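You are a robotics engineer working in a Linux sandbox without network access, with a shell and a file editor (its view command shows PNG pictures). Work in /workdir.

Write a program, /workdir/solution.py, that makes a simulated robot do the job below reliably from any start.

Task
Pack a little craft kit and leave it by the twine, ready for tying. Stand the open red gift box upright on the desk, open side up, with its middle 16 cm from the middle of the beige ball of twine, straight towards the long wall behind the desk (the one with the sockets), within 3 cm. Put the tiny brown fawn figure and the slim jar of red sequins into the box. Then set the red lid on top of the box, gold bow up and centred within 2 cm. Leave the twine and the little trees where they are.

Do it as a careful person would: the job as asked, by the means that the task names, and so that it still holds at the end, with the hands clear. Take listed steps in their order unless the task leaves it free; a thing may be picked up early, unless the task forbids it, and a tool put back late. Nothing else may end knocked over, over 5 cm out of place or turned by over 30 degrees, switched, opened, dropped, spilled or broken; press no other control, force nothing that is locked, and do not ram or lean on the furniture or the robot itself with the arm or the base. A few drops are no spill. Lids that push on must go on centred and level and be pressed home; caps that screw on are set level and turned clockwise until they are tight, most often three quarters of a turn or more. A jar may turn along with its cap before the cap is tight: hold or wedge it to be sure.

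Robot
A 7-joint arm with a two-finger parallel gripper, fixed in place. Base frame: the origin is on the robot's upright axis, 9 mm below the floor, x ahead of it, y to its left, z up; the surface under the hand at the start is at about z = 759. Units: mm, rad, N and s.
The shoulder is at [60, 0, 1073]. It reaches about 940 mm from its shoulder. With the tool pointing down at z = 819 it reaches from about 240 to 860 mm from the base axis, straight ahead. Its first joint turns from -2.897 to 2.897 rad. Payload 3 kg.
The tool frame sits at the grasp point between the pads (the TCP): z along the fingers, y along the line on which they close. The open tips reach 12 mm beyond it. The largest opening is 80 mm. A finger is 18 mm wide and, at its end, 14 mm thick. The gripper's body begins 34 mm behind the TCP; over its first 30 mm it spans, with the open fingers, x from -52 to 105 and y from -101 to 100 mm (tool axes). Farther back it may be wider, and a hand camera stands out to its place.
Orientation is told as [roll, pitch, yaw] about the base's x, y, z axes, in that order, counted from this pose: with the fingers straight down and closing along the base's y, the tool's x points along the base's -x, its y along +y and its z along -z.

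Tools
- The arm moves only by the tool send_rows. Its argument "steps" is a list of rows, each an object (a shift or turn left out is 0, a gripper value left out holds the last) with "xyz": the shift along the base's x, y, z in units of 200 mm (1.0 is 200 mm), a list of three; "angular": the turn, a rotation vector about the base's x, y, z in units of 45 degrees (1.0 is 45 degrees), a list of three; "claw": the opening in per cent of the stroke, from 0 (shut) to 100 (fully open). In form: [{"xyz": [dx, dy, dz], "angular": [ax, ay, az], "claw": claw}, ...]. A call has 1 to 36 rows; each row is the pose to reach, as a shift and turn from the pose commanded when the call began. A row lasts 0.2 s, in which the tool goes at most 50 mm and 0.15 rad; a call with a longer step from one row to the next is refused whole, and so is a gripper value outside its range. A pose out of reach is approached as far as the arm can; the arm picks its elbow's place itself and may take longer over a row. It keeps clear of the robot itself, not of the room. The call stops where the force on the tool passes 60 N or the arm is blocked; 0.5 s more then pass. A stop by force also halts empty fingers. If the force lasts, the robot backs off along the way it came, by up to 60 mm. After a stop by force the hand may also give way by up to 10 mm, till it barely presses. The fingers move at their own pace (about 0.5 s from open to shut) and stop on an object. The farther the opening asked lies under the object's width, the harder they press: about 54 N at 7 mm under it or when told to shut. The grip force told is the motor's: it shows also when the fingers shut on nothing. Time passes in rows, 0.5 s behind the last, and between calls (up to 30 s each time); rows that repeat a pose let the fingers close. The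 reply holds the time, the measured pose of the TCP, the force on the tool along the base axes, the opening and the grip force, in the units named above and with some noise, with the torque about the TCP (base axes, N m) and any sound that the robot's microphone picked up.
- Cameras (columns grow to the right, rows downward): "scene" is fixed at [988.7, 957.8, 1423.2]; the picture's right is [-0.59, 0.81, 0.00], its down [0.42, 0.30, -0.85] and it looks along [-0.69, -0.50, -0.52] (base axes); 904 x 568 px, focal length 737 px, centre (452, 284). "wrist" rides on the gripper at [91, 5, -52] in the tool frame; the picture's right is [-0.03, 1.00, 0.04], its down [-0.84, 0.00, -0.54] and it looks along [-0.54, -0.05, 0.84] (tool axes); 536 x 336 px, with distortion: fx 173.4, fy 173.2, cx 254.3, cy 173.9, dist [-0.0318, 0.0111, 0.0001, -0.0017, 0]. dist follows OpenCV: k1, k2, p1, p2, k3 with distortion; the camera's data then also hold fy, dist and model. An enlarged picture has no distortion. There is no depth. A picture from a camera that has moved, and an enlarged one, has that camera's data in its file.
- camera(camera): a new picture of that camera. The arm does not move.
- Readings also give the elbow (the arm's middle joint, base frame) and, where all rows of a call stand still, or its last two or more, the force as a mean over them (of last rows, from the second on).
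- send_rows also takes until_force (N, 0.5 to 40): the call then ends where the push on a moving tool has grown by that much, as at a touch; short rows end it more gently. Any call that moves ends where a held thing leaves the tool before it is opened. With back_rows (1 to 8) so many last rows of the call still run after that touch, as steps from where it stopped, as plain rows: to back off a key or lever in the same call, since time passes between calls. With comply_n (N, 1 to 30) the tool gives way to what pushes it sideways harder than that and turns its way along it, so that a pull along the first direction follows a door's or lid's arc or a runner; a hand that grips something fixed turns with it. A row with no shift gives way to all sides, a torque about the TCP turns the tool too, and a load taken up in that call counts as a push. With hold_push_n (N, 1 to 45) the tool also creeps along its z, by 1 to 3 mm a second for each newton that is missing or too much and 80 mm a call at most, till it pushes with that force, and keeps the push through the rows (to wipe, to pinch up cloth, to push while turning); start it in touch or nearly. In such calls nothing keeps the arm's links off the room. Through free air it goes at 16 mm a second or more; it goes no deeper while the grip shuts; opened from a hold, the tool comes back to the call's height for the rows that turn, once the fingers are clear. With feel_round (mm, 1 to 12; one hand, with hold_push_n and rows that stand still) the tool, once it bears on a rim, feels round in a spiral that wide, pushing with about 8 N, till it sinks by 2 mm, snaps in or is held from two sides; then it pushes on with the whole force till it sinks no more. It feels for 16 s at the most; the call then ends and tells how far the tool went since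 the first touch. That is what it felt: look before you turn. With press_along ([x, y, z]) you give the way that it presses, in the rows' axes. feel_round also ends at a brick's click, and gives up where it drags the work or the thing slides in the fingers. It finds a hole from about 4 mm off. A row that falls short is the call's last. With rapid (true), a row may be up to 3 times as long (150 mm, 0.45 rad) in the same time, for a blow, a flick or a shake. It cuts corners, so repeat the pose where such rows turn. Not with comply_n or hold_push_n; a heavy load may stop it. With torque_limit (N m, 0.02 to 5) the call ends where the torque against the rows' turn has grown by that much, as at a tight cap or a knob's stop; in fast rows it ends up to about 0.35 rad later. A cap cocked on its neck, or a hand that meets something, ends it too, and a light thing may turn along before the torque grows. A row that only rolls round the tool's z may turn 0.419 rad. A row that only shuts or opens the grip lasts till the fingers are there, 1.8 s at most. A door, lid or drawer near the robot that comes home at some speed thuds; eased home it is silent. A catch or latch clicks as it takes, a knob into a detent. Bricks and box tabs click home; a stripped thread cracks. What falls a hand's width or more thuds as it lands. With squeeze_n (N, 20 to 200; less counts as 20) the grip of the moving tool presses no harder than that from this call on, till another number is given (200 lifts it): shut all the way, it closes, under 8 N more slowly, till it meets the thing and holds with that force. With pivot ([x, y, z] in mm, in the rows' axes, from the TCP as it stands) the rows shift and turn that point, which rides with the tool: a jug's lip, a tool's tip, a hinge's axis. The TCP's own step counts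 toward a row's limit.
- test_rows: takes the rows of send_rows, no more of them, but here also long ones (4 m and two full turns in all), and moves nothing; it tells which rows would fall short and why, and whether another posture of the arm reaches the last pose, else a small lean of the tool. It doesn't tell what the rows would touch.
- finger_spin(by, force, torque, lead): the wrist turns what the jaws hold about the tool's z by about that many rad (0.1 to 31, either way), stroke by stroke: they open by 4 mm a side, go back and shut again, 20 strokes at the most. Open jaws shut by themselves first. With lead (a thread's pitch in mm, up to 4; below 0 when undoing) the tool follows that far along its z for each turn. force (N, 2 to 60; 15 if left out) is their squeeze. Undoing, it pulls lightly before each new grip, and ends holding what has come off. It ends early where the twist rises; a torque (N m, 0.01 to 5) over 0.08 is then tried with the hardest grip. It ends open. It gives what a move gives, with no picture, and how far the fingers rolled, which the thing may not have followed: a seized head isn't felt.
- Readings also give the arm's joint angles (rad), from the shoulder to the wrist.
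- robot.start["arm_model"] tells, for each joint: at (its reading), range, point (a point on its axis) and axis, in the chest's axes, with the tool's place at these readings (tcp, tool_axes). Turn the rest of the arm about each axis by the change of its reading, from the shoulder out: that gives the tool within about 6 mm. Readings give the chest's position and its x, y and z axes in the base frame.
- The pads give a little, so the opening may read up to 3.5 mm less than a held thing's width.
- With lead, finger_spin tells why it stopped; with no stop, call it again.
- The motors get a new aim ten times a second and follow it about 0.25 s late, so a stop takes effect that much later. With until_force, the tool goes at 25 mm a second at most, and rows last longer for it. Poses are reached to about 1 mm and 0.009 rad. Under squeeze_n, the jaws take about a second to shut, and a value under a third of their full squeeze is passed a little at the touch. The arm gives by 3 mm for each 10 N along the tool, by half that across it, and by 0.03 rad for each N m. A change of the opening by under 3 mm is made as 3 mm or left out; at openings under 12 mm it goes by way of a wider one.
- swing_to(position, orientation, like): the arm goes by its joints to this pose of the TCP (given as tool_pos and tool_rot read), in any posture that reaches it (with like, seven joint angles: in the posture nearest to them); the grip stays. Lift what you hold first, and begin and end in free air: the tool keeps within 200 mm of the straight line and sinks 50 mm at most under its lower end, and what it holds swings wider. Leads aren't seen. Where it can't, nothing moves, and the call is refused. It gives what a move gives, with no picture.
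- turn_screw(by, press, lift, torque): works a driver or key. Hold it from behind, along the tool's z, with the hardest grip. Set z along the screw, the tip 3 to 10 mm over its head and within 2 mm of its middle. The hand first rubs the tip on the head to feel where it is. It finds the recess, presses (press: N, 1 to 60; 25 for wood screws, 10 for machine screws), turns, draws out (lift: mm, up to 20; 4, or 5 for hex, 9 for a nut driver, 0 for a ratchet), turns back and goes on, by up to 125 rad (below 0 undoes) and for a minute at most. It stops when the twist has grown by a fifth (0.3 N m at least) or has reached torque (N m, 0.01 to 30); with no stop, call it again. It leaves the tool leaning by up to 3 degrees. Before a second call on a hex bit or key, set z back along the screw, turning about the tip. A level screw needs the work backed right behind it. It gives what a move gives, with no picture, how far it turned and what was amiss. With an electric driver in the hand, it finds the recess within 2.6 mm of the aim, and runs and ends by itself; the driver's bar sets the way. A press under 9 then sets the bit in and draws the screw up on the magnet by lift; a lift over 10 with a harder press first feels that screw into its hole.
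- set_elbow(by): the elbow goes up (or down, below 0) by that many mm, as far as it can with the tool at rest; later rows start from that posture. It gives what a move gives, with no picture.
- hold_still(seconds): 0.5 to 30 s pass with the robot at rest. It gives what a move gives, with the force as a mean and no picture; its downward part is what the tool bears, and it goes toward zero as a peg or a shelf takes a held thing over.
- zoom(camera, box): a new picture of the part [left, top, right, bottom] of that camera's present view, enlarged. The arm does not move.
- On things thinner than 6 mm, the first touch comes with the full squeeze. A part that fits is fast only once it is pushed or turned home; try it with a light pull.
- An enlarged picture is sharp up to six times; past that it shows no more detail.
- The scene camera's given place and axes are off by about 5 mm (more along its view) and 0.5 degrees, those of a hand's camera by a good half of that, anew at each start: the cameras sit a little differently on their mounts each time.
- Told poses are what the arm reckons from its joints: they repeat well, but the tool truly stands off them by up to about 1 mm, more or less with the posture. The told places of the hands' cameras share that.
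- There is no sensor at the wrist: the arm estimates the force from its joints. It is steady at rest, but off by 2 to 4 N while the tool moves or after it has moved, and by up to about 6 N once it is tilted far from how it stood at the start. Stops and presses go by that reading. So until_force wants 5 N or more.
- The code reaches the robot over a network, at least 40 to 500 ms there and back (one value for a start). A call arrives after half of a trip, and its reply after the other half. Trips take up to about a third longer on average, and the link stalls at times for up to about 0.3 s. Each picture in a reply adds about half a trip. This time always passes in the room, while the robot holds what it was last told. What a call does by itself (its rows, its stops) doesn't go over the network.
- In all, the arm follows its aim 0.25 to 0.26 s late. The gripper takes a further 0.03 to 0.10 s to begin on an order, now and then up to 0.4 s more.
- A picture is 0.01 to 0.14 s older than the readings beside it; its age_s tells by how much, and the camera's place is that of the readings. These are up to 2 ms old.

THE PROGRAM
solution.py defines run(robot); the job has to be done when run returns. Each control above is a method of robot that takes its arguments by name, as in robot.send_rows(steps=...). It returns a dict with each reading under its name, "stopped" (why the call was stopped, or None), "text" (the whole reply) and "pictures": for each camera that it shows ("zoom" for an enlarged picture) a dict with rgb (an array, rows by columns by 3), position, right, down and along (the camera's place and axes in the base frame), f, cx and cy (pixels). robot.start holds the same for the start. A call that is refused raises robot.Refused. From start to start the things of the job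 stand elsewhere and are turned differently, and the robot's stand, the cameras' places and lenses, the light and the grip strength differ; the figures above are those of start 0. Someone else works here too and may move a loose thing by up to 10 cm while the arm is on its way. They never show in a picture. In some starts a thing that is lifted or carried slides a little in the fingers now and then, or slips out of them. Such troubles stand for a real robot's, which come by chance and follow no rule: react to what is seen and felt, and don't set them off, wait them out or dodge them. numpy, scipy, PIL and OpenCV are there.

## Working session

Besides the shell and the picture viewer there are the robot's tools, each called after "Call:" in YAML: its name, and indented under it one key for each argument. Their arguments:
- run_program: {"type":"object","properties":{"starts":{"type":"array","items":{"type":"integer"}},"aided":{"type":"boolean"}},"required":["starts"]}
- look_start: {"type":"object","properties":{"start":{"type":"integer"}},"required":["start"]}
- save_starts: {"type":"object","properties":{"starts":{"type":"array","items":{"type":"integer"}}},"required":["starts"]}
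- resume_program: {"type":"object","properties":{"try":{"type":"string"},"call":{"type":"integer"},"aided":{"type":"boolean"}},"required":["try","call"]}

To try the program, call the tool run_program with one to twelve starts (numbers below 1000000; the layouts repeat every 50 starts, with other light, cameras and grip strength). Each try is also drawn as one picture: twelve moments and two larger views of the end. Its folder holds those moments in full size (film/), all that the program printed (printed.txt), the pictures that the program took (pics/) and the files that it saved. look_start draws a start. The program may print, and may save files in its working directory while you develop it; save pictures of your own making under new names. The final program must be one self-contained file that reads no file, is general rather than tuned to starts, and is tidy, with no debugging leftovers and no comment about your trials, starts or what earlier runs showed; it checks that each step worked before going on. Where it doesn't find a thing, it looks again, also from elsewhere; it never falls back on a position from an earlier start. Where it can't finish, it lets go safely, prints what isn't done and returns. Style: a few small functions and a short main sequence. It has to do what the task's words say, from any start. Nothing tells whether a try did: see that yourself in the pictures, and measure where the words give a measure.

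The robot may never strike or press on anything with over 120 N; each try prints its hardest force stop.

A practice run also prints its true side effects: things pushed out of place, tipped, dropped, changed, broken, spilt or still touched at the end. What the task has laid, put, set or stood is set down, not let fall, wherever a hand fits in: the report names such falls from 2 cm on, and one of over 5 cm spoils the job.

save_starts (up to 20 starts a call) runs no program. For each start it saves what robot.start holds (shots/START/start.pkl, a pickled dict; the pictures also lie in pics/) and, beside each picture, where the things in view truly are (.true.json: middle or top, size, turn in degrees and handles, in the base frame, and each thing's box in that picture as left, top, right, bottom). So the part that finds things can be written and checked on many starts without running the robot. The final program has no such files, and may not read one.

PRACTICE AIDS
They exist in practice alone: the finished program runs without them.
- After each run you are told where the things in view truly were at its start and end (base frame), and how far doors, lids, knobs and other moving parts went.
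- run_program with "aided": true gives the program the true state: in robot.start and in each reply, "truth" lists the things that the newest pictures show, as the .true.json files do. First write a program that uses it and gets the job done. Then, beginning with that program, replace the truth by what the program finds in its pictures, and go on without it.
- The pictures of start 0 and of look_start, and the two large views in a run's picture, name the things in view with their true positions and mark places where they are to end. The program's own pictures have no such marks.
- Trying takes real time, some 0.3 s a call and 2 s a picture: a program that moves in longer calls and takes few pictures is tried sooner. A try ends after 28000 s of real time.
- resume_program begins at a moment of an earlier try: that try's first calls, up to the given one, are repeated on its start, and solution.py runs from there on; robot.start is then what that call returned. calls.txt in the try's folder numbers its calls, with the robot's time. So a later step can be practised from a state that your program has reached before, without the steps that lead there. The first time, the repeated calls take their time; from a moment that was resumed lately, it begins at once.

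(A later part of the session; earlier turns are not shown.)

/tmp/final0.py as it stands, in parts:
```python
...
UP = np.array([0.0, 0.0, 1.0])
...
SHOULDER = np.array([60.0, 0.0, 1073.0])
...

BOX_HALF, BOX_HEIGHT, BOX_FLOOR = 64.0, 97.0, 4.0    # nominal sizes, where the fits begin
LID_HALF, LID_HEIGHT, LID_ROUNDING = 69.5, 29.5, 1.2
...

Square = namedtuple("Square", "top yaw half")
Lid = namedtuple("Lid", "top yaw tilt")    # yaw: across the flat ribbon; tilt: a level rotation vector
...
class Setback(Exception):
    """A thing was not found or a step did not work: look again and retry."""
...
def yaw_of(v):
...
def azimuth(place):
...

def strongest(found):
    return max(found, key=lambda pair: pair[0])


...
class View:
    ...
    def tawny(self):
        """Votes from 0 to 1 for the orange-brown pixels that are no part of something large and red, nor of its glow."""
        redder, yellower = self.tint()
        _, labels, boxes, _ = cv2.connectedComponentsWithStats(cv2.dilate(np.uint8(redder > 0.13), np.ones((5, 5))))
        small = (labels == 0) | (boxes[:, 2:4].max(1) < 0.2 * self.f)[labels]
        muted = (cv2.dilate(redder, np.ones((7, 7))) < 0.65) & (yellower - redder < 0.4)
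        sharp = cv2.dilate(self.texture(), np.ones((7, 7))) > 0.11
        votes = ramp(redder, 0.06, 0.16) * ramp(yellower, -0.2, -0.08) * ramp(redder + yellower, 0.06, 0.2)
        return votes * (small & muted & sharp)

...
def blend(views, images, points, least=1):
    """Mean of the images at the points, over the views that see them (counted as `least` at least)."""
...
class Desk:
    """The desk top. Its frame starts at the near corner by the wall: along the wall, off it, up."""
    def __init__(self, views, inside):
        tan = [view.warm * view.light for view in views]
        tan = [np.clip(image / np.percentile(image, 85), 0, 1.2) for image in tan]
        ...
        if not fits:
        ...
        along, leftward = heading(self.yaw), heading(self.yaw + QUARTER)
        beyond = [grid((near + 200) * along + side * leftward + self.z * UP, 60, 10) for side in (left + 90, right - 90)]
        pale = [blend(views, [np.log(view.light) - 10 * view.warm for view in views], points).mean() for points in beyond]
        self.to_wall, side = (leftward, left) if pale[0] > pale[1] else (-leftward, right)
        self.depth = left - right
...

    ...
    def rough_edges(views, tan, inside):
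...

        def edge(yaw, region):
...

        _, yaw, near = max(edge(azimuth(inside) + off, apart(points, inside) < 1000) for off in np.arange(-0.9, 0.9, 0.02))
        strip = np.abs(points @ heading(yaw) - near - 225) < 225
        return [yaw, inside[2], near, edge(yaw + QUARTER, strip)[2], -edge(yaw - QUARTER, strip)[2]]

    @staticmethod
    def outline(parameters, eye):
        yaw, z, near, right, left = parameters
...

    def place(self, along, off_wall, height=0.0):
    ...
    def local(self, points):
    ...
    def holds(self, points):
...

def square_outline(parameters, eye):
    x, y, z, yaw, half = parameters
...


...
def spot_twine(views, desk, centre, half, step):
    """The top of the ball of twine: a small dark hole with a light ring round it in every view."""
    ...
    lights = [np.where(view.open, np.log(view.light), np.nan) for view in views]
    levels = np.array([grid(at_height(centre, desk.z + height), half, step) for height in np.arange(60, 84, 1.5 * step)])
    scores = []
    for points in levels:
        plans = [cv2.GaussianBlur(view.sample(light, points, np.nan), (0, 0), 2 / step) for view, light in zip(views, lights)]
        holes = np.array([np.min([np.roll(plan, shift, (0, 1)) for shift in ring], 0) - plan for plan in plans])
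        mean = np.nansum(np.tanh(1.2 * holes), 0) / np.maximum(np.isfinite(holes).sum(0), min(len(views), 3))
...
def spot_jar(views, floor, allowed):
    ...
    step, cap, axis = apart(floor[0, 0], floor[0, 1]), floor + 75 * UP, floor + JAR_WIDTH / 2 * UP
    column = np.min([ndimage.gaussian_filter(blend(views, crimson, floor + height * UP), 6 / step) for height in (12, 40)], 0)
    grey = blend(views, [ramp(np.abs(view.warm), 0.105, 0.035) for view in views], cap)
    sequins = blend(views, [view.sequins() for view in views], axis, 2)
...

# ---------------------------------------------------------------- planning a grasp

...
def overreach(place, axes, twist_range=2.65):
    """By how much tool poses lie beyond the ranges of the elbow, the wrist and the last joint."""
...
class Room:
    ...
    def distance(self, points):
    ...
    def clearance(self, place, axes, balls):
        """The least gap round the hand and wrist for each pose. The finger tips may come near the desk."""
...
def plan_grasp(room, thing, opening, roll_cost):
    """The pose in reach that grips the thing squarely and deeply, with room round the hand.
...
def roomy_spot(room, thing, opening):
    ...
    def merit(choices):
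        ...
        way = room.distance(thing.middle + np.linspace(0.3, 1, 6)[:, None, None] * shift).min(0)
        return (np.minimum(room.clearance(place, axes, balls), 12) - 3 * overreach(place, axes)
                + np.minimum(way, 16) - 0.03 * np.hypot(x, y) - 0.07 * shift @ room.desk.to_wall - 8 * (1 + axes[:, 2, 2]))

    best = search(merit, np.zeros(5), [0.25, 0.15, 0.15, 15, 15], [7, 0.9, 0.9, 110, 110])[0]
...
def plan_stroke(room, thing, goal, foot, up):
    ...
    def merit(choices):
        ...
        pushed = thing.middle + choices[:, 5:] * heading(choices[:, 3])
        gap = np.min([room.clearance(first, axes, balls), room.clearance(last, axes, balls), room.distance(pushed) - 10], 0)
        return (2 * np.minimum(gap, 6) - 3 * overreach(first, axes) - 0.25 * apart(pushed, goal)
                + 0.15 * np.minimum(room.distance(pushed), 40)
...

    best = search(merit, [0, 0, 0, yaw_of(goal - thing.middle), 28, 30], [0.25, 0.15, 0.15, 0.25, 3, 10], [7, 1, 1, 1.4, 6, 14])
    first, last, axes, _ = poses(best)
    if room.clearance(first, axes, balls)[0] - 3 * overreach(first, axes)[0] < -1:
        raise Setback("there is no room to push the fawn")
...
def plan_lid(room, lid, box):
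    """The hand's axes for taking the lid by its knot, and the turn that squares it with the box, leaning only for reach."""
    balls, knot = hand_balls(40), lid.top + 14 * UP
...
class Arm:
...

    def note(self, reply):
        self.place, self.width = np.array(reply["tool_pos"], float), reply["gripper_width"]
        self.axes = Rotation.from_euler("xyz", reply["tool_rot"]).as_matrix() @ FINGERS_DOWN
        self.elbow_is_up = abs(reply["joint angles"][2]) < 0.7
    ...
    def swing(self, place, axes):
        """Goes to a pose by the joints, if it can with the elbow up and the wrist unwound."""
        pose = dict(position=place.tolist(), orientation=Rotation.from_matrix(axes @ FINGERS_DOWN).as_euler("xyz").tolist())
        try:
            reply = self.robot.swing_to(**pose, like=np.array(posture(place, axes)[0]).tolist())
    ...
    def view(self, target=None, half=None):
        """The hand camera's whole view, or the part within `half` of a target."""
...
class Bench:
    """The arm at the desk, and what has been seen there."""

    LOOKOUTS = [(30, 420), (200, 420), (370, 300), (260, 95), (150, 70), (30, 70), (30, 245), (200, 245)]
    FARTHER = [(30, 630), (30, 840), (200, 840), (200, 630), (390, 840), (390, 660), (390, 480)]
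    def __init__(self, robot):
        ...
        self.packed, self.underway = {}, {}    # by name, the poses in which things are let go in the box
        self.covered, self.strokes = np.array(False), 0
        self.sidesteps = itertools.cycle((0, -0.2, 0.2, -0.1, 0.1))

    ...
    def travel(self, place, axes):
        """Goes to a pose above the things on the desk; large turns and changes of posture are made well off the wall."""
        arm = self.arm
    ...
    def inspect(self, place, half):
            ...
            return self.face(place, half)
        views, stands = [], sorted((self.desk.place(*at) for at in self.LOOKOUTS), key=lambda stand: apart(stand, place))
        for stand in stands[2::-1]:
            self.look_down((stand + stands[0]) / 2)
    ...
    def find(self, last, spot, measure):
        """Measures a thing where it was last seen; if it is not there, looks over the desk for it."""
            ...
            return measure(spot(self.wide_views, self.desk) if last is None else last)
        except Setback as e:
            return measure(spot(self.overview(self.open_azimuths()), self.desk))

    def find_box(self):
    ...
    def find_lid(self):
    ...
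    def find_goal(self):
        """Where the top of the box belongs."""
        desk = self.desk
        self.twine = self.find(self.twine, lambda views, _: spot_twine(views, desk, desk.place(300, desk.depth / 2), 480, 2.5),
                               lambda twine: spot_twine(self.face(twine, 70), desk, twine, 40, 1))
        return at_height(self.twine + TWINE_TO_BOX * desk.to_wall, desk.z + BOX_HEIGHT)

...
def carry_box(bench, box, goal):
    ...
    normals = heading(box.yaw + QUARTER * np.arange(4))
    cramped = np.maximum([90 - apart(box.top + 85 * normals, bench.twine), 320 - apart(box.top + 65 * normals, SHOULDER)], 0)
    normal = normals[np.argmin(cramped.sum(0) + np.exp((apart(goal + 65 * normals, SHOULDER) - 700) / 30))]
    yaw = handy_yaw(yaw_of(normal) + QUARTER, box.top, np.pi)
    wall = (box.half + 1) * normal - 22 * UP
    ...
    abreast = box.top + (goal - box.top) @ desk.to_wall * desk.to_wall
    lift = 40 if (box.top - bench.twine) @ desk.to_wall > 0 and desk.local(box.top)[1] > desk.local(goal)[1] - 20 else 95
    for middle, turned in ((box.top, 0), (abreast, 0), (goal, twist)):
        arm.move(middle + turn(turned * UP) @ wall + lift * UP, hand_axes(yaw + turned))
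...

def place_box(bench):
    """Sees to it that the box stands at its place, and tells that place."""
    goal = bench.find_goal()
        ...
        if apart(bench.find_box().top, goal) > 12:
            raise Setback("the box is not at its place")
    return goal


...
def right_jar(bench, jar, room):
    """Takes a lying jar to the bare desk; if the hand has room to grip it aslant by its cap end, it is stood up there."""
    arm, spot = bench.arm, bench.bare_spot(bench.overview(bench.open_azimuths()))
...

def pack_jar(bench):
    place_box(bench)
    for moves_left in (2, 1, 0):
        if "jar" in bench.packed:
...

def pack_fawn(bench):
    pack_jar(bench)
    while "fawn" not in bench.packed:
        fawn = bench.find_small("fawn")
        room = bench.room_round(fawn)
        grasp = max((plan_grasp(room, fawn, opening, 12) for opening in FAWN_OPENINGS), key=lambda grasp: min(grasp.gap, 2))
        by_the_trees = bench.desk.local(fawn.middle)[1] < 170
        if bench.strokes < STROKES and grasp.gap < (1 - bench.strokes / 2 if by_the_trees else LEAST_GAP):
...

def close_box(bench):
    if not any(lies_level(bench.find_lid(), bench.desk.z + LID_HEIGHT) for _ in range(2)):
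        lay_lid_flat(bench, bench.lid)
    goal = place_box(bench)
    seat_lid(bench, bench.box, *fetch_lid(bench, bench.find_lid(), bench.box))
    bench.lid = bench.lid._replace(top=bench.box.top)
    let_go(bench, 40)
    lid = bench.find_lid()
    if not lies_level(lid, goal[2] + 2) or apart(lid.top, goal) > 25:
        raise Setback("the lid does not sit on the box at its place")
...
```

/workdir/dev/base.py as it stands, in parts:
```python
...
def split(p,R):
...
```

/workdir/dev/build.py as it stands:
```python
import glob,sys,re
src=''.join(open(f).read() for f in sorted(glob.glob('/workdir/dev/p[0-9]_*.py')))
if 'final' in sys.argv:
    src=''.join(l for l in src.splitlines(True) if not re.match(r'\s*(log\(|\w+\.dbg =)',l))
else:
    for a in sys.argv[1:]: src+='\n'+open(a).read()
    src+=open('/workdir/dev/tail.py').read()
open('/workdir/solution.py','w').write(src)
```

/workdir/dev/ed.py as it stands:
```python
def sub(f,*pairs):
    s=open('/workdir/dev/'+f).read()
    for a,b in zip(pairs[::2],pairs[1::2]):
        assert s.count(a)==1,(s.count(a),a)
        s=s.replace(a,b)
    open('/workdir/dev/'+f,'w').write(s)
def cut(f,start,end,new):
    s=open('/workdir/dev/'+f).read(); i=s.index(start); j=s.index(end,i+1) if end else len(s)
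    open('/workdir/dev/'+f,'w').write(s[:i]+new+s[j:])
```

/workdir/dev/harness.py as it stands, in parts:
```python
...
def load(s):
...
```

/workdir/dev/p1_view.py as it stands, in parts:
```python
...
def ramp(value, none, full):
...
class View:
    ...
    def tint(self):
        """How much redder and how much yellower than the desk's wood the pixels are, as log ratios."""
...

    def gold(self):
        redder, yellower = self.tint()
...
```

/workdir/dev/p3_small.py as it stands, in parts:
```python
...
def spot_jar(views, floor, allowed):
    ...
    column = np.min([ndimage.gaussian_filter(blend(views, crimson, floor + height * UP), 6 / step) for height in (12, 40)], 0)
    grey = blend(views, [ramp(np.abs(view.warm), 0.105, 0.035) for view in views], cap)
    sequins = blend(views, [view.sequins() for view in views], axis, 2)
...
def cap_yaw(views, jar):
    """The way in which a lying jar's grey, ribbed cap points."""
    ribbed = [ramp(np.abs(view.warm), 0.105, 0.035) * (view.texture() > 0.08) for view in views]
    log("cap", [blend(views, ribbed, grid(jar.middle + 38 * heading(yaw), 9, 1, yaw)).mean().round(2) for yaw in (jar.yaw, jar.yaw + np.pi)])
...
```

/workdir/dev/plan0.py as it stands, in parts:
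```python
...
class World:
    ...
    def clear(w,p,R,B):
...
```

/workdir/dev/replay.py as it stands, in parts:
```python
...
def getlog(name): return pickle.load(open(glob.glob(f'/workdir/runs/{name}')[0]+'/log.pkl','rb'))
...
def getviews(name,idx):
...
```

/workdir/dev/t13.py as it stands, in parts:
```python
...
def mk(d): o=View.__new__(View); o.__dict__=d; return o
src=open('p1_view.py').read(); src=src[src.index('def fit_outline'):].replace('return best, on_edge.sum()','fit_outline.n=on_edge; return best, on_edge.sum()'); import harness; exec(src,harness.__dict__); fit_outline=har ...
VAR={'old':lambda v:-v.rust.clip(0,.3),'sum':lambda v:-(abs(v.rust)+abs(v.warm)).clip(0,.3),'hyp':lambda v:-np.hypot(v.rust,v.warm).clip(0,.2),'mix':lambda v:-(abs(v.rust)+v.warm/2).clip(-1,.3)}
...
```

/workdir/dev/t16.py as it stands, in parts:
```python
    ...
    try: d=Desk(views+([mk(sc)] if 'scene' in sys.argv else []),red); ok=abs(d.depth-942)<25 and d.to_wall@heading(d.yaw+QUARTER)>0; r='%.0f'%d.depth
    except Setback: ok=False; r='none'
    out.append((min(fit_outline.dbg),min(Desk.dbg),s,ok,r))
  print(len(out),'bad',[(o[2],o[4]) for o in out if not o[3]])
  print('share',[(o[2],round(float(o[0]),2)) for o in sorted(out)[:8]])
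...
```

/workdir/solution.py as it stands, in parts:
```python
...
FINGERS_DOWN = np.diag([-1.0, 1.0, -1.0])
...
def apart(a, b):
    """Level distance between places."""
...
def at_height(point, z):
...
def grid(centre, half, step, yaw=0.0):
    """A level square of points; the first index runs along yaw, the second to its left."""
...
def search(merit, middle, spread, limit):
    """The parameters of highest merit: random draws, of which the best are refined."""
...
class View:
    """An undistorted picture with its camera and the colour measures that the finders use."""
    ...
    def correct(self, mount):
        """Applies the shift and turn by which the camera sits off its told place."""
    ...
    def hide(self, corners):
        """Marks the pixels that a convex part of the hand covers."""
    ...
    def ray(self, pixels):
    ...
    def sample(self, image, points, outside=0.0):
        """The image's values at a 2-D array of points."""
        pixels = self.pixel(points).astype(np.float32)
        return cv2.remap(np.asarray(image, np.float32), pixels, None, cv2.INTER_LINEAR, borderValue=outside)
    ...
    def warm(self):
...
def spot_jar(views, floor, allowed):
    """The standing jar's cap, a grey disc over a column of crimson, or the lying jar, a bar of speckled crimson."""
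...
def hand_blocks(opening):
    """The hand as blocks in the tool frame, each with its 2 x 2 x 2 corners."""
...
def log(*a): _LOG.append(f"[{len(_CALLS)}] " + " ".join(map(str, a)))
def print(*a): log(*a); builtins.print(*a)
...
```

View /tmp/a.png

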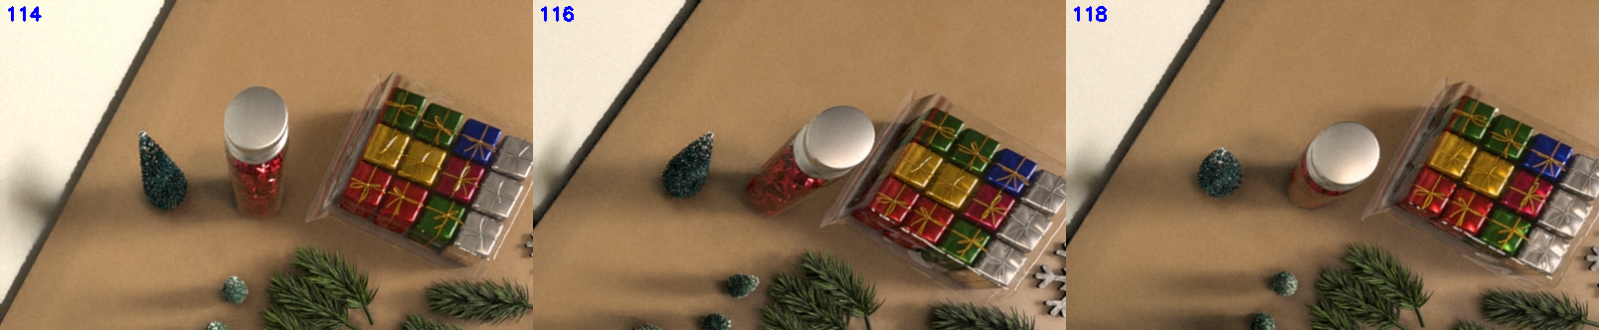

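```bash
cd /workdir/dev; cat t14.py; cat > t17.py <<'E'
import sys,glob,re,pickle,numpy as np,json
sys.path.insert(0,'/workdir')
import solution as S
from solution import *
import builtins; print=builtins.print
def views_at(C,idx,mount):
    out=[]
    for i in idx:
        n,k,o=C[i-1]
        if n!='zoom': continue
        j=i-2
        while 'tool_pos' not in C[j][2] or C[j][0] in('zoom','camera'): j-=1
        r=C[j][2]; place=np.array(r['tool_pos']); axes=Rotation.from_euler('xyz',r['tool_rot']).as_matrix()@FINGERS_DOWN
        v=View(o['pictures']['zoom']); v.correct(mount)
        for b in hand_blocks(r['gripper_width'])[:7]: v.hide(place+b.reshape(-1,3)@axes.T)
        out.append(v)
    return out
if __name__=='__main__':
  for f in sorted(glob.glob('../runs/04[0478]_start*/log.txt')):
    T=open(f).read()
    ms=re.findall(r'mount (\[.*?\]) desk ([\d.]+)',T)
    m=re.search(r'\[(\d+)\] cand ([-\d.]+) was ([-\d.]+) close ([-\d.]+) \[(.*)\] ([-\d.]+) 29.0',T)
    if not m: continue
    st,C=pickle.load(open(f[:-3]+'pkl','rb')); mount=np.array(json.loads(ms[-1][0])); z=float(ms[-1][1]); i=int(m[1])
    zs=[j for j in range(1,i+1) if C[j-1][0]=='zoom'][-3:]
    V=views_at(C,zs,mount)
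    r=V[-1].ray(np.array(V[-1].open.shape[::-1])/2); c=V[-1].eye+r*(z+37-V[-1].eye[2])/r[2]
    fl=grid(at_height(c,z),40,0.7)
    s,t=spot_jar(V,fl,apart(fl,c)<25)
    pts=grid(t.middle,9,1)
    print(f[8:-8],m[2],m[4],'now %.2f'%s,t.middle[:2].round(1),'cap',[np.percentile(v.sample(v.warm,pts),[10,90]).round(2).tolist() for v in V],'wood',[np.median(v.warm[v.open&(v.warm>0.08)]).round(2) for v in V])
E
OMP_NUM_THREADS=1 python3 t17.py | sed 's/np.float32//g'
```

```text
from t10 import *
import time,replay
for a in sys.argv[1:]:
    name,call=a.split(':'); t=time.time()
    s=int(name.split('start')[1]); txt=open(f'/workdir/runs/{name}/log.txt').read(); last=int(call)
    st,C=getlog(name); z=[i for i,c in enumerate(C,1) if c[0]=='zoom' and i<=last]
    b=Bench.__new__(Bench); b.wide_views=getviews(name,z[:5]); b.close_views=getviews(name,z[-19:-3]); b.packed={}
    g=lambda p:np.array(list(map(float,re.findall(p,txt)[-1].split())))
    b.twine=g(r'twine \[(.*)\]'); d=b.desk=Desk(b.wide_views+getviews(name,z[5:21]),at_height(g(r'box \[(.*)\]'),759)); b.box=Square(g(r'box \[(.*)\]'),d.yaw,64)
    m=re.findall(r'\[%d\] cand.*\[(.*)\] (\S+) (\S+)'%last,txt)[0]; fw=Small(d.place(*map(float,m[0].split())),np.radians(float(m[1])),*((21,6) if m[2]=='21.0' else (29,29)))
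    t=time.time(); room=b.room_round(fw); t1=time.time()
    gr=plan_grasp(room,fw,*((42,12) if fw.width<10 else (46,150))); t2=time.time(); plan_lift(room,gr,b.box.top)
    print(a,d.local(fw.middle).round(),'gap %.0f'%gr.gap,'t %.0f %.0f'%(t1-t,time.time()-t2))
040_start20 0.45 0.93 now 0.93 [656.4 607.8] cap [[-0.01, -0.0], [-0.01, -0.0], [-0.01, -0.0]] wood [(0.12), (0.12), (0.12)]
040_start21 0.54 0.88 now 0.88 [ 816.5 -171. ] cap [[-0.01, -0.01], [-0.01, -0.01], [-0.01, -0.01]] wood [(0.16), (0.16), (0.15)]
040_start22 0.48 0.73 now 0.73 [205.4 842.1] cap [[-0.02, -0.01], [-0.02, -0.01], [-0.02, -0.01]] wood [(0.13), (0.13), (0.13)]
040_start23 0.52 0.75 now 0.75 [169.1 862.6] cap [[0.01, 0.01], [0.0, 0.01], [0.01, 0.01]] wood [(0.14), (0.13), (0.13)]
040_start24 0.50 0.83 now 0.83 [585.2 568.4] cap [[-0.01, 0.0], [-0.02, -0.0], [-0.02, -0.0]] wood [(0.14), (0.14), (0.13)]
040_start25 0.45 0.90 now 0.91 [ 74.5 810.8] cap [[0.02, 0.02], [0.02, 0.02], [0.01, 0.02]] wood [(0.15), (0.15), (0.14)]
040_start26 0.45 0.90 now 0.90 [110.1 862. ] cap [[0.01, 0.01], [0.01, 0.01], [0.0, 0.01]] wood [(0.16), (0.16), (0.15)]
040_start27 0.56 0.89 now 0.90 [154.2 781.8] cap [[0.02, 0.03], [0.01, 0.03], [0.01, 0.02]] wood [(0.18), (0.18), (0.17)]
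040_start28 0.43 0.87 now 0.87 [ 56.9 904.3] cap [[0.02, 0.04], [0.01, 0.03], [0.01, 0.03]] wood [(0.18), (0.17), (0.17)]
040_start29 0.60 0.92 now 0.92 [ 27.5 879.1] cap [[0.0, 0.01], [0.0, 0.01], [0.0, 0.01]] wood [(0.15), (0.15), (0.15)]
044_start30 0.51 0.87 now 0.87 [669.6 458.5] cap [[-0.01, 0.0], [-0.01, 0.01], [-0.01, 0.01]] wood [(0.13), (0.12), (0.12)]
044_start31 0.51 0.85 now 0.85 [ 98.3 814. ] cap [[0.03, 0.04], [0.02, 0.03], [0.01, 0.03]] wood [(0.18), (0.17), (0.17)]
044_start32 0.45 0.89 now 0.89 [712.3 483.2] cap [[0.02, 0.03], [0.02, 0.03], [0.02, 0.03]] wood [(0.16), (0.16), (0.16)]
044_start33 0.46 0.89 now 0.89 [ 35.5 828.6] cap [[0.03, 0.03], [0.02, 0.03], [0.02, 0.03]] wood [(0.2), (0.19), (0.19)]
044_start34 0.41 0.92 now 0.92 [118.5 854.9] cap [[-0.02, -0.0], [-0.02, 0.0], [-0.02, 0.0]] wood [(0.12), (0.12), (0.12)]
044_start35 0.48 0.89 now 0.89 [ 864.1 -100.3] cap [[0.03, 0.03], [0.0, 0.03], [0.0, 0.03]] wood [(0.18), (0.18), (0.17)]
044_start36 0.45 0.89 now 0.90 [144.9 836. ] cap [[0.03, 0.03], [0.02, 0.03], [0.02, 0.03]] wood [(0.19), (0.19), (0.18)]
044_start37 0.46 0.86 now 0.86 [139.8 790.1] cap [[0.01, 0.02], [-0.0, 0.02], [-0.01, 0.02]] wood [(0.16), (0.16), (0.15)]
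044_start38 0.55 0.88 now 0.88 [ 26.8 823.5] cap [[0.02, 0.02], [-0.0, 0.02], [-0.0, 0.02]] wood [(0.17), (0.17), (0.17)]
044_start39 0.60 0.92 now 0.92 [ 43.9 845.8] cap [[0.0, 0.01], [0.01, 0.02], [0.01, 0.02]] wood [(0.15), (0.14), (0.14)]
047_start72 0.44 0.89 now 0.89 [207.1 842.9] cap [[0.02, 0.03], [0.01, 0.03], [0.01, 0.03]] wood [(0.16), (0.16), (0.16)]
047_start80 0.47 0.86 now 0.86 [667.8 457.8] cap [[-0.02, -0.01], [-0.02, -0.01], [-0.02, -0.01]] wood [(0.12), (0.12), (0.11)]
047_start84 0.45 0.91 now 0.92 [119.9 854.2] cap [[0.01, 0.01], [0.0, 0.01], [0.0, 0.01]] wood [(0.15), (0.15), (0.15)]
047_start85 0.45 0.91 now 0.91 [ 865.8 -101.3] cap [[-0.01, -0.0], [-0.01, 0.0], [-0.01, 0.0]] wood [(0.15), (0.15), (0.14)]
047_start89 0.59 0.92 now 0.92 [ 45.7 846. ] cap [[-0.0, -0.0], [-0.01, -0.0], [-0.0, -0.0]] wood [(0.14), (0.13), (0.13)]
048_start150 0.55 0.89 now 0.90 [231.5 869.5] cap [[-0.0, 0.0], [-0.01, 0.0], [-0.01, 0.0]] wood [(0.14), (0.13), (0.13)]
048_start151 0.34 0.58 now 0.58 [619.2 531.3] cap [[0.05, 0.06], [0.05, 0.07], [0.05, 0.07]] wood [(0.19), (0.19), (0.19)]
048_start152 0.43 0.90 now 0.90 [557.3 647. ] cap [[0.0, 0.02], [0.01, 0.02], [0.01, 0.02]] wood [(0.16), (0.17), (0.16)]
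048_start153 0.58 0.88 now 0.88 [626.4 570.9] cap [[0.0, 0.04], [0.03, 0.04], [0.03, 0.04]] wood [(0.16), (0.17), (0.17)]
048_start154 0.45 0.89 now 0.90 [148.5 811.2] cap [[0.0, 0.02], [-0.0, 0.01], [-0.0, 0.01]] wood [(0.14), (0.14), (0.14)]
048_start70 0.43 0.73 now 0.73 [656.8 608.1] cap [[0.04, 0.05], [0.04, 0.05], [0.03, 0.05]] wood [(0.19), (0.19), (0.19)]
048_start81 0.54 0.88 now 0.88 [100.9 814.6] cap [[0.03, 0.03], [0.0, 0.03], [0.0, 0.03]] wood [(0.18), (0.17), (0.17)]
048_start82 0.47 0.89 now 0.89 [712. 480.] cap [[0.02, 0.03], [0.01, 0.03], [0.01, 0.03]] wood [(0.19), (0.19), (0.18)]
048_start83 0.42 0.92 now 0.92 [ 35.9 828. ] cap [[0.0, 0.01], [-0.0, 0.0], [-0.01, 0.0]] wood [(0.13), (0.13), (0.13)]
048_start85 0.46 0.92 now 0.92 [ 864.5 -101.4] cap [[-0.01, -0.0], [-0.01, 0.0], [-0.01, 0.0]] wood [(0.15), (0.15), (0.14)]
```

```bash
cd /workdir/dev; cat > /tmp/e.py <<'E'
from ed import *
sub('p1_view.py','''    def gold(self):''','''    def grey(self):
        return ramp(np.abs(sum(self.tint()) + 0.44), 0.32, 0.11)

    def gold(self):''')
sub('p3_small.py','ramp(np.abs(view.warm), 0.105, 0.035) for','view.grey() for','ramp(np.abs(view.warm), 0.105, 0.035) *','view.grey() *')
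E
PYTHONPATH=$PYTHONPATH:. python3 /tmp/e.py; python3 build.py; cat t10.py | head -30
cat > t18.py <<'E'
from t10 import *
import glob,builtins
print=builtins.print
for f in sorted(glob.glob('../runs/04[0478]_start*/log.txt'))[int(sys.argv[1])::2]:
    name=f[8:-8]; txt=open(f).read()
    m=re.search(r'\[(\d+)\] cand ([-\d.]+) was ([-\d.]+) close ([-\d.]+) \[(.*)\] ([-\d.]+) 29.0',txt)
    if not m: continue
    last=int(m[1]); st,C=getlog(name); z=[i for i,c in enumerate(C,1) if c[0]=='zoom' and i<=last]
    g=lambda p:np.array(list(map(float,re.findall(p,txt)[-1].split())))
    d=Desk(getviews(name,z[:21]),at_height(g(r'box \[(.*)\]'),759))
    floor = grid(d.place(300, d.depth / 2), d.depth / 2 + 8, 2, d.yaw)
    allowed=d.holds(floor)&np.any([apart(floor, d.place(*l)) < 165 for l in Bench.LOOKOUTS], 0)&(apart(floor,g(r'box \[(.*)\]'))>60)
    V=getviews(name,z[-19:-3]); r,t=spot_jar(V,floor,allowed); r2,t2=spot_jar(V,floor,allowed&(apart(floor,t.middle)>40))
    p=grid(at_height(t.middle,d.z),40,0.7); c,t3=spot_jar(getviews(name,z[-3:]),p,apart(p,t.middle)<20)
    print(name,m[2],m[4],m[5],'-> %.2f (%.2f) %.2f'%(r,r2,c),d.local(t3.middle).round())
E
(OMP_NUM_THREADS=1 python3 t18.py 0 > /tmp/o0 2>&1 &  OMP_NUM_THREADS=1 python3 t18.py 1 > /tmp/o1 2>&1; wait); sort /tmp/o0 /tmp/o1
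```

```text
from replay import *
import re
def room_at(name,last):
    s=int(name.split('start')[1]); L,T=load(s%50); d=true_desk(T); txt=open(f'/workdir/runs/{name}/log.txt').read()
    st,C=getlog(name); z=[i for i,c in enumerate(C,1) if c[0]=='zoom' and i<=last]
    m=re.findall(r'\[%d\] cand.*\[(.*)\] (\S+)'%last,txt)[0]; fw=Small(d.place(*map(float,m[0].split())),np.radians(float(m[1])),21,6)
    b=Bench.__new__(Bench); b.desk=d; b.wide_views=getviews(name,z[:5]); b.close_views=getviews(name,z[-19:-3]); b.packed={}
    g=lambda p:np.array(list(map(float,re.findall(p,txt)[-1].split())))
    b.twine=g(r'twine \[(.*)\]'); b.box=Square(g(r'box \[(.*)\]'),d.yaw,64)
    return d,fw,b.room_round(fw),b
if __name__=='__main__':
    d,fw,room,b=room_at(sys.argv[1],int(sys.argv[2])); balls=hand_balls(34)
    rng=np.random.default_rng(0); ch=np.c_[rng.uniform(-3.2,3.2,6000),rng.uniform(-.9,.9,(6000,2))]; AX=hand_axes(ch[:,0],np.c_[ch[:,1:],0*ch[:,0]])
    A=range(130,420,15); print('   ',*['%3d'%a for a in A])
    for off in range(20,200,15):
        row=[]
        for al in A:
            p=d.place(al,off,4)
            if room.distance(p)<5: row.append('  #'); continue
            place=(p-4*AX[...,2])*[1,1,0]+(d.z+17)*UP; ok=np.where(overreach(place,AX)==0)[0][:900]
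            row.append('%3d'%room.clearance(place[ok],AX[ok],balls).max() if len(ok) else '  .')
        print('%3d'%off,*row)
040_start20 0.45 0.93 296.  89.  75. -> 0.46 (0.33) 0.91 [296.  89.  75.]
040_start21 0.54 0.88 318. 108.  75. -> 0.51 (0.27) 0.87 [319. 107.  75.]
040_start22 0.48 0.73 297.  85.  75. -> 0.48 (0.20) 0.72 [296.  85.  75.]
040_start23 0.52 0.75 291. 102.  75. -> 0.52 (0.28) 0.75 [291. 102.  75.]
040_start24 0.50 0.83 324. 111.  75. -> 0.51 (0.26) 0.83 [324. 111.  75.]
040_start25 0.45 0.90 296.  88.  75. -> 0.44 (0.34) 0.92 [296.  87.  75.]
040_start26 0.45 0.90 299.  81.  75. -> 0.45 (0.27) 0.92 [299.  81.  75.]
040_start27 0.56 0.89 307.  94.  75. -> 0.57 (0.26) 0.93 [307.  94.  75.]
040_start28 0.43 0.87 300.  75.  75. -> 0.44 (0.25) 0.92 [300.  75.  75.]
040_start29 0.60 0.92 297.  95.  75. -> 0.59 (0.31) 0.92 [297.  95.  75.]
044_start30 0.51 0.87 319. 108.  75. -> 0.54 (0.22) 0.87 [319. 108.  75.]
044_start31 0.51 0.85 304.  92.  75. -> 0.54 (0.22) 0.89 [304.  93.  75.]
044_start32 0.45 0.89 312.  93.  75. -> 0.45 (0.28) 0.90 [312.  94.  75.]
044_start33 0.46 0.89 303.  83.  75. -> 0.45 (0.32) 0.93 [302.  83.  75.]
044_start34 0.41 0.92 296.  77.  75. -> 0.42 (0.27) 0.91 [296.  77.  75.]
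044_start35 0.48 0.89 310.  90.  75. -> 0.48 (0.30) 0.92 [310.  90.  75.]
044_start36 0.45 0.89 301.  80.  75. -> 0.46 (0.24) 0.92 [302.  80.  75.]
044_start37 0.46 0.86 295.  91.  75. -> 0.46 (0.27) 0.88 [294.  90.  75.]
044_start38 0.55 0.88 295. 106.  75. -> 0.53 (0.25) 0.90 [295. 106.  75.]
044_start39 0.60 0.92 311.  93.  75. -> 0.60 (0.24) 0.92 [311.  93.  75.]
047_start72 0.44 0.89 298.  85.  75. -> 0.45 (0.26) 0.90 [298.  85.  75.]
047_start80 0.47 0.86 318. 108.  75. -> 0.55 (0.20) 0.88 [318. 109.  75.]
047_start84 0.45 0.91 294.  78.  75. -> 0.45 (0.20) 0.92 [294.  77.  75.]
047_start85 0.45 0.91 312.  91.  75. -> 0.46 (0.30) 0.91 [312.  91.  75.]
047_start89 0.59 0.92 311.  93.  75. -> 0.59 (0.22) 0.92 [311.  93.  75.]
048_start150 0.55 0.89 321. 102.  75. -> 0.57 (0.28) 0.88 [322. 102.  75.]
048_start151 0.34 0.58 323. 107.  75. -> 0.49 (0.30) 0.86 [322. 107.  75.]
048_start152 0.43 0.90 305.  82.  75. -> 0.41 (0.26) 0.91 [305.  81.  75.]
048_start153 0.58 0.88 316. 105.  75. -> 0.58 (0.24) 0.91 [317. 105.  75.]
048_start154 0.45 0.89 302.  92.  75. -> 0.46 (0.31) 0.89 [302.  92.  75.]
048_start70 0.43 0.73 298.  90.  75. -> 0.49 (0.37) 0.88 [297.  90.  75.]
048_start81 0.54 0.88 306.  93.  75. -> 0.55 (0.29) 0.91 [306.  94.  75.]
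048_start82 0.47 0.89 311.  94.  75. -> 0.48 (0.27) 0.92 [311.  94.  75.]
048_start83 0.42 0.92 304.  83.  75. -> 0.43 (0.29) 0.91 [304.  83.  75.]
048_start85 0.46 0.92 310.  91.  75. -> 0.46 (0.28) 0.92 [310.  91.  75.]
```

```bash
cd /workdir/dev; python3 - <<'E'
import glob,re,numpy as np,collections
L=[];R=[];G=[];S=collections.Counter();F=[];H=[];C=[]
for f in sorted(glob.glob('../runs/04[0478]_start*/log.txt')):
    n=f[8:-8]; T=open(f).read()
    L+=[(float(x),n) for x in re.findall(r'lidfit ([\d.]+)',T)]
    R+=[(sum(map(int,x.split())),n) for x in re.findall(r'rim \[(.*)\]',T)]
    G+=[(max(map(int,x.split())),n) for x in re.findall(r'gain \[(.*)\]',T)]
    F+=[(float(x),n) for x in re.findall(r'close ([\d.]+) .* 21.0',T)[:1]]
    H+=[(x,n) for x in re.findall(r'held (.*)',T)]
    C+=[(x,n) for x in re.findall(r'closed (.*)',T)]
    for x in re.findall(r'(Setback.*|refind.*|swing refused)',T): S[x,n]+=1
print('lid',sorted(L)[:10]);print('rim',sorted(R)[:10]);print('gain',sorted(G)[:16]);print('fawn',sorted(F)[:10])
for k,v in S.items(): print(k,v)
print([c[0] for c in C])
E
```

```text
Traceback (most recent call last):
  File "<stdin>", line 7, in <module>
ValueError: invalid literal for int() with base 10: '-0.1'
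```

```bash
cd /workdir/dev; cat > margins.py <<'E'
import glob,re,numpy as np,collections,sys
L=[];R=[];G=[];S=collections.Counter();F=[];H=[];C=[];J=[]
for f in sorted(glob.glob('../runs/%s_start*/log.txt'%sys.argv[1])):
    n=f[8:-8]; T=open(f).read()
    L+=[(float(x),n) for x in re.findall(r'lidfit ([\d.]+)',T)]
    R+=[(sum(map(int,x.split())),n) for x in re.findall(r'rim \[(.*)\]',T)]
    G+=[(max(map(int,x.split())),n) for x in re.findall(r' gain \[(.*)\]',T)]
    F+=[(float(x),n) for x in re.findall(r'close ([\d.]+) .* 21.0',T)[:1]]
    J+=[(float(x),n) for x in re.findall(r'close ([\d.]+) .* 29.0',T)[:1]]
    for x in re.findall(r'(Setback.*|refind.*|swing refused)',T): S[x,n]+=1
print('lid',sorted(L)[:10]);print('rim',sorted(R)[:6]);print('gain',sorted(G)[:14]);print('fawn',sorted(F)[:6]);print('jar',sorted(J)[:3])
for k,v in S.items(): print(k,v)
E
python3 margins.py '04[0478]'
```

```text
lid [(0.37, '044_start35'), (0.42, '048_start150'), (0.59, '047_start72'), (0.8, '040_start22'), (0.81, '040_start22'), (0.82, '040_start22'), (0.83, '040_start27'), (0.83, '044_start34'), (0.83, '048_start150'), (0.83, '048_start153')]
rim [(65, '048_start150'), (66, '040_start28'), (66, '048_start150'), (69, '044_start30'), (70, '048_start153'), (71, '048_start83')]
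gain [(0, '040_start20'), (0, '040_start23'), (0, '044_start31'), (0, '044_start35'), (0, '044_start35'), (0, '044_start35'), (46, '048_start154'), (52, '048_start151'), (66, '047_start72'), (67, '044_start39'), (67, '048_start85'), (68, '044_start37'), (71, '044_start38'), (74, '040_start23')]
fawn [(0.47, '048_start151'), (0.49, '048_start81'), (0.52, '040_start27'), (0.52, '048_start154'), (0.54, '040_start24'), (0.54, '048_start70')]
jar [(0.58, '048_start151'), (0.73, '040_start22'), (0.73, '048_start70')]
('Setback: a thing slipped out of the fingers.', '040_start20') 1
('Setback: the hand met something on its way to the fawn.', '040_start20') 6
('Setback: the fawn was not found.', '040_start20') 1
('swing refused', '040_start23') 1
('Setback: it found no way there; nothing moved.', '040_start23') 1
('Setback: a thing slipped out of the fingers.', '040_start26') 3
("Setback: the fingers did not pass the box's wall.", '044_start30') 1
('Setback: a thing slipped out of the fingers.', '044_start31') 1
('Setback: the fingers missed the fawn.', '044_start34') 1
('Setback: the lid did not go on.', '044_start34') 1
('Setback: the fingers missed the lid.', '044_start34') 1
('Setback: a thing slipped out of the fingers.', '044_start35') 4
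('Setback: the hand met something on its way to the fawn.', '044_start35') 3
('Setback: there is no room to push the fawn.', '044_start35') 1
('Setback: the fingers missed the lid.', '044_start35') 1
('refind the lid was not found', '044_start35') 1
('Setback: a thing slipped out of the fingers.', '044_start39') 1
('Setback: the fingers missed the lid.', '047_start72') 1
('refind the lid was not found', '047_start72') 1
('Setback: a thing slipped out of the fingers.', '047_start80') 1
('refind the open box was not found', '047_start80') 1
("Setback: the desk's edges were not found.", '047_start82') 8
('Setback: the fingers missed the fawn.', '047_start85') 1
('Setback: there is no room to push the fawn.', '047_start85') 7
('Setback: a thing slipped out of the fingers.', '048_start150') 2
('Setback: the fingers missed the fawn.', '048_start150') 1
('Setback: the fingers missed the lid.', '048_start150') 1
('refind the lid was not found', '048_start150') 1
('Setback: the fingers missed the lid.', '048_start151') 1
('Setback: a thing slipped out of the fingers.', '048_start70') 1
```

```bash
cd /workdir/dev; cat > /tmp/e.py <<'E'
from ed import *
cut('p1_view.py','BOX_HALF, BOX_HEIGHT, BOX_FLOOR =','Square = ','''# Nominal sizes, where the fits begin.
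ROUGH_DESK_Z, WALL_GAP = 759.0, 7.0
BOX_HALF, BOX_HEIGHT, BOX_FLOOR = 64.0, 97.0, 4.0
LID_HALF, LID_HEIGHT, LID_ROUNDING, BOW_TURN = 69.5, 29.5, 1.2, 0.11
JAR_WIDTH, FAWN_LENGTH, FAWN_WIDTH = 29.0, 21.0, 6.0

TWINE_TO_BOX = 160.0
JAR_OPENING, FAWN_OPENINGS = 46.0, (42.0, 34.0)
GRIP_WIDTHS = {"box": (1.2, 8), "jar": (22, 34), "fawn": (1.5, 32), "lid": (12, 23)}
CELL = 2.5    # of the maps of obstacles
LEAST_GAP = -4.0    # below zero because those maps overstate the things
TRIES, STROKES = 8, 10    # at most: tries of a step, pushes at a fawn that the hand can't get at

''')
sub('p1_view.py','''"""Votes from 0 to 1 for the orange-brown pixels that are no part of something large and red, nor of its glow."""''','''"""Votes from 0 to 1 for orange-brown pixels that belong neither to a large red thing nor to its glow."""''',
'''    def grey(self):
''','''    def grey(self):
        """Votes for colourless pixels, judged against the wood so that a colour cast does not count."""
''',
'''def strongest(found):
''','''def strongest(found):
    """Of pairs of a score and a thing, the one with the highest score."""
''')
sub('p2_find.py','''        beyond = [grid((near + 200) * along + side * leftward + self.z * UP, 60, 10) for side in (left + 90, right - 90)]
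        pale = [blend(views, [np.log(view.light) - 10 * view.warm for view in views], points).mean() for points in beyond]
''','''        patch = grid((near + 200) * along + self.z * UP, 60, 10)
        white = [np.log(view.light) - 10 * view.warm for view in views]
        pale = [blend(views, white, patch + beyond * leftward).mean() for beyond in (left + 90, right - 90)]
''',
'''        _, yaw, near = max(edge(azimuth(inside) + off, apart(points, inside) < 1000) for off in np.arange(-0.9, 0.9, 0.02))
''','''        disc = apart(points, inside) < 1000
        _, yaw, near = max(edge(azimuth(inside) + off, disc) for off in np.arange(-0.9, 0.9, 0.02))
''',
'''    def outline(parameters, eye):''','''    def outline(parameters, _eye):''',
'''def square_outline(parameters, eye):''','''def square_outline(parameters, _eye):''',
'''    levels = np.array([grid(at_height(centre, desk.z + height), half, step) for height in np.arange(60, 84, 1.5 * step)])
''','''    levels = np.array([grid(at_height(centre, z), half, step) for z in desk.z + np.arange(60, 84, 1.5 * step)])
''',
'''        plans = [cv2.GaussianBlur(view.sample(light, points, np.nan), (0, 0), 2 / step) for view, light in zip(views, lights)]
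''','''        plans = [view.sample(light, points, np.nan) for view, light in zip(views, lights)]
        plans = [cv2.GaussianBlur(plan, (0, 0), 2 / step) for plan in plans]
''')
sub('p3_small.py','''    column = np.min([ndimage.gaussian_filter(blend(views, crimson, floor + height * UP), 6 / step) for height in (12, 40)], 0)
''','''    layers = [blend(views, crimson, floor + height * UP) for height in (12, 40)]
    column = np.min([ndimage.gaussian_filter(layer, 6 / step) for layer in layers], 0)
''')
sub('p4_plan.py','''        return (np.minimum(room.clearance(place, axes, balls), 12) - 3 * overreach(place, axes)
                + np.minimum(way, 16) - 0.03 * np.hypot(x, y) - 0.07 * shift @ room.desk.to_wall - 8 * (1 + axes[:, 2, 2]))
''','''        return (np.minimum(room.clearance(place, axes, balls), 12) - 3 * overreach(place, axes) + np.minimum(way, 16)
                - 0.03 * np.hypot(x, y) - 0.07 * shift @ room.desk.to_wall - 8 * (1 + axes[:, 2, 2]))
''',
'''        gap = np.min([room.clearance(first, axes, balls), room.clearance(last, axes, balls), room.distance(pushed) - 10], 0)
''','''        gap = np.min([room.clearance(end, axes, balls) for end in (first, last)] + [room.distance(pushed) - 10], 0)
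''',
'''    best = search(merit, [0, 0, 0, yaw_of(goal - thing.middle), 28, 30], [0.25, 0.15, 0.15, 0.25, 3, 10], [7, 1, 1, 1.4, 6, 14])
''','''    best = search(merit, [0, 0, 0, yaw_of(goal - thing.middle), 28, 30],
                  [0.25, 0.15, 0.15, 0.25, 3, 10], [7, 1, 1, 1.4, 6, 14])
''',
'''"""The hand's axes for taking the lid by its knot, and the turn that squares it with the box, leaning only for reach."""''','''"""The hand's axes for taking the lid by its knot, and the turn that squares the lid with the box."""''',
'planning a grasp','planning')
sub('p5_arm.py','''        pose = dict(position=place.tolist(), orientation=Rotation.from_matrix(axes @ FINGERS_DOWN).as_euler("xyz").tolist())
''','''        angles = Rotation.from_matrix(axes @ FINGERS_DOWN).as_euler("xyz")
        pose = dict(position=place.tolist(), orientation=angles.tolist())
''',
'''    def note(self, reply):
''','''    def note(self, reply):
        """Keeps a reply's readings and checks that nothing was lost; tells why the call was stopped, if it was."""
''')
sub('p6_job.py','''"""Goes to a pose above the things on the desk; large turns and changes of posture are made well off the wall."""''','''"""Goes to a pose above the things; large turns and changes of posture are made well off the wall."""''',
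'''    LOOKOUTS = [''','''    # Where the camera stands for a scan: along the wall and off it.
    LOOKOUTS = [''',
'''        self.covered, self.strokes = np.array(False), 0
''','''        self.wide_views, self.first_views, self.close_views = [], [], []
        self.covered = np.array(False)    # the part of the box's floor that was hidden at the last look
        self.strokes = 0
''',
'''        views, stands = [], sorted((self.desk.place(*at) for at in self.LOOKOUTS), key=lambda stand: apart(stand, place))
''','''        stands = sorted((self.desk.place(*lookout) for lookout in self.LOOKOUTS), key=lambda at: apart(at, place))
        views = []
''',
'''        except Setback as e:
            log("refind", e)
''','''        except Setback:
            log("refind")
''',
'''        self.twine = self.find(self.twine, lambda views, _: spot_twine(views, desk, desk.place(300, desk.depth / 2), 480, 2.5),
''','''        self.twine = self.find(self.twine,
                               lambda views, _: spot_twine(views, desk, desk.place(300, desk.depth / 2), 480, 2.5),
''',
'''    cramped = np.maximum([90 - apart(box.top + 85 * normals, bench.twine), 320 - apart(box.top + 65 * normals, SHOULDER)], 0)
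    normal = normals[np.argmin(cramped.sum(0) + np.exp((apart(goal + 65 * normals, SHOULDER) - 700) / 30))]
''','''    cramped = [90 - apart(box.top + 85 * normals, bench.twine), 320 - apart(box.top + 65 * normals, SHOULDER)]
    stretch = np.exp((apart(goal + 65 * normals, SHOULDER) - 700) / 30)
    normal = normals[np.argmin(np.maximum(cramped, 0).sum(0) + stretch)]
''',
'''    lift = 40 if (box.top - bench.twine) @ desk.to_wall > 0 and desk.local(box.top)[1] > desk.local(goal)[1] - 20 else 95
''','''    lift = 40 if 0 < (box.top - bench.twine) @ desk.to_wall < TWINE_TO_BOX + 20 else 95
''',
'''"""Takes a lying jar to the bare desk; if the hand has room to grip it aslant by its cap end, it is stood up there."""''','''"""Takes a lying jar to the bare desk; if it can be gripped aslant by its cap end, it is stood up there."""''',
'''        grasp = max((plan_grasp(room, fawn, opening, 12) for opening in FAWN_OPENINGS), key=lambda grasp: min(grasp.gap, 2))
''','''        grasps = [plan_grasp(room, fawn, opening, 12) for opening in FAWN_OPENINGS]
        grasp = max(grasps, key=lambda choice: min(choice.gap, 2))
''',
'''    """Sees to it that the box stands at its place, and tells that place."""''','''    """Sees to it that the box stands at its place."""''',
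'''            raise Setback("the box is not at its place")
    return goal
''','''            raise Setback("the box is not at its place")
''',
'''    goal = place_box(bench)
''','''    place_box(bench)
''',
'''    lid = bench.find_lid()
    log("closed"''','''    lid, goal = bench.find_lid(), bench.find_goal()
    log("closed"''',
'''def pack_jar(bench):
''','''def pack_jar(bench):
    """Sees to it that the box stands at its place with the jar in it."""
''',
'''def pack_fawn(bench):
''','''def pack_fawn(bench):
    """Sees to it that the fawn joins the jar; where the hand can't get at the fawn, it is first pushed clear."""
''',
'''def close_box(bench):
''','''def close_box(bench):
    """Puts the lid on, then measures that it lies level on the box at its place by the twine."""
''')
E
PYTHONPATH=$PYTHONPATH:. python3 /tmp/e.py; python3 build.py final; cp ../solution.py /tmp/final0.py; python3 build.py; awk 'length>120 {print FNR": "length": "$0}' /tmp/final0.py; python3 unused.py /tmp/final0.py; grep -n "log(\|dbg\|_CALLS" /tmp/final0.py | grep -v np.log; python3 -c "import ast;ast.parse(open('../solution.py').read())"
```

```text
unused top ['run']
outline unused {'_eye'}
square_outline unused {'_eye'}
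```

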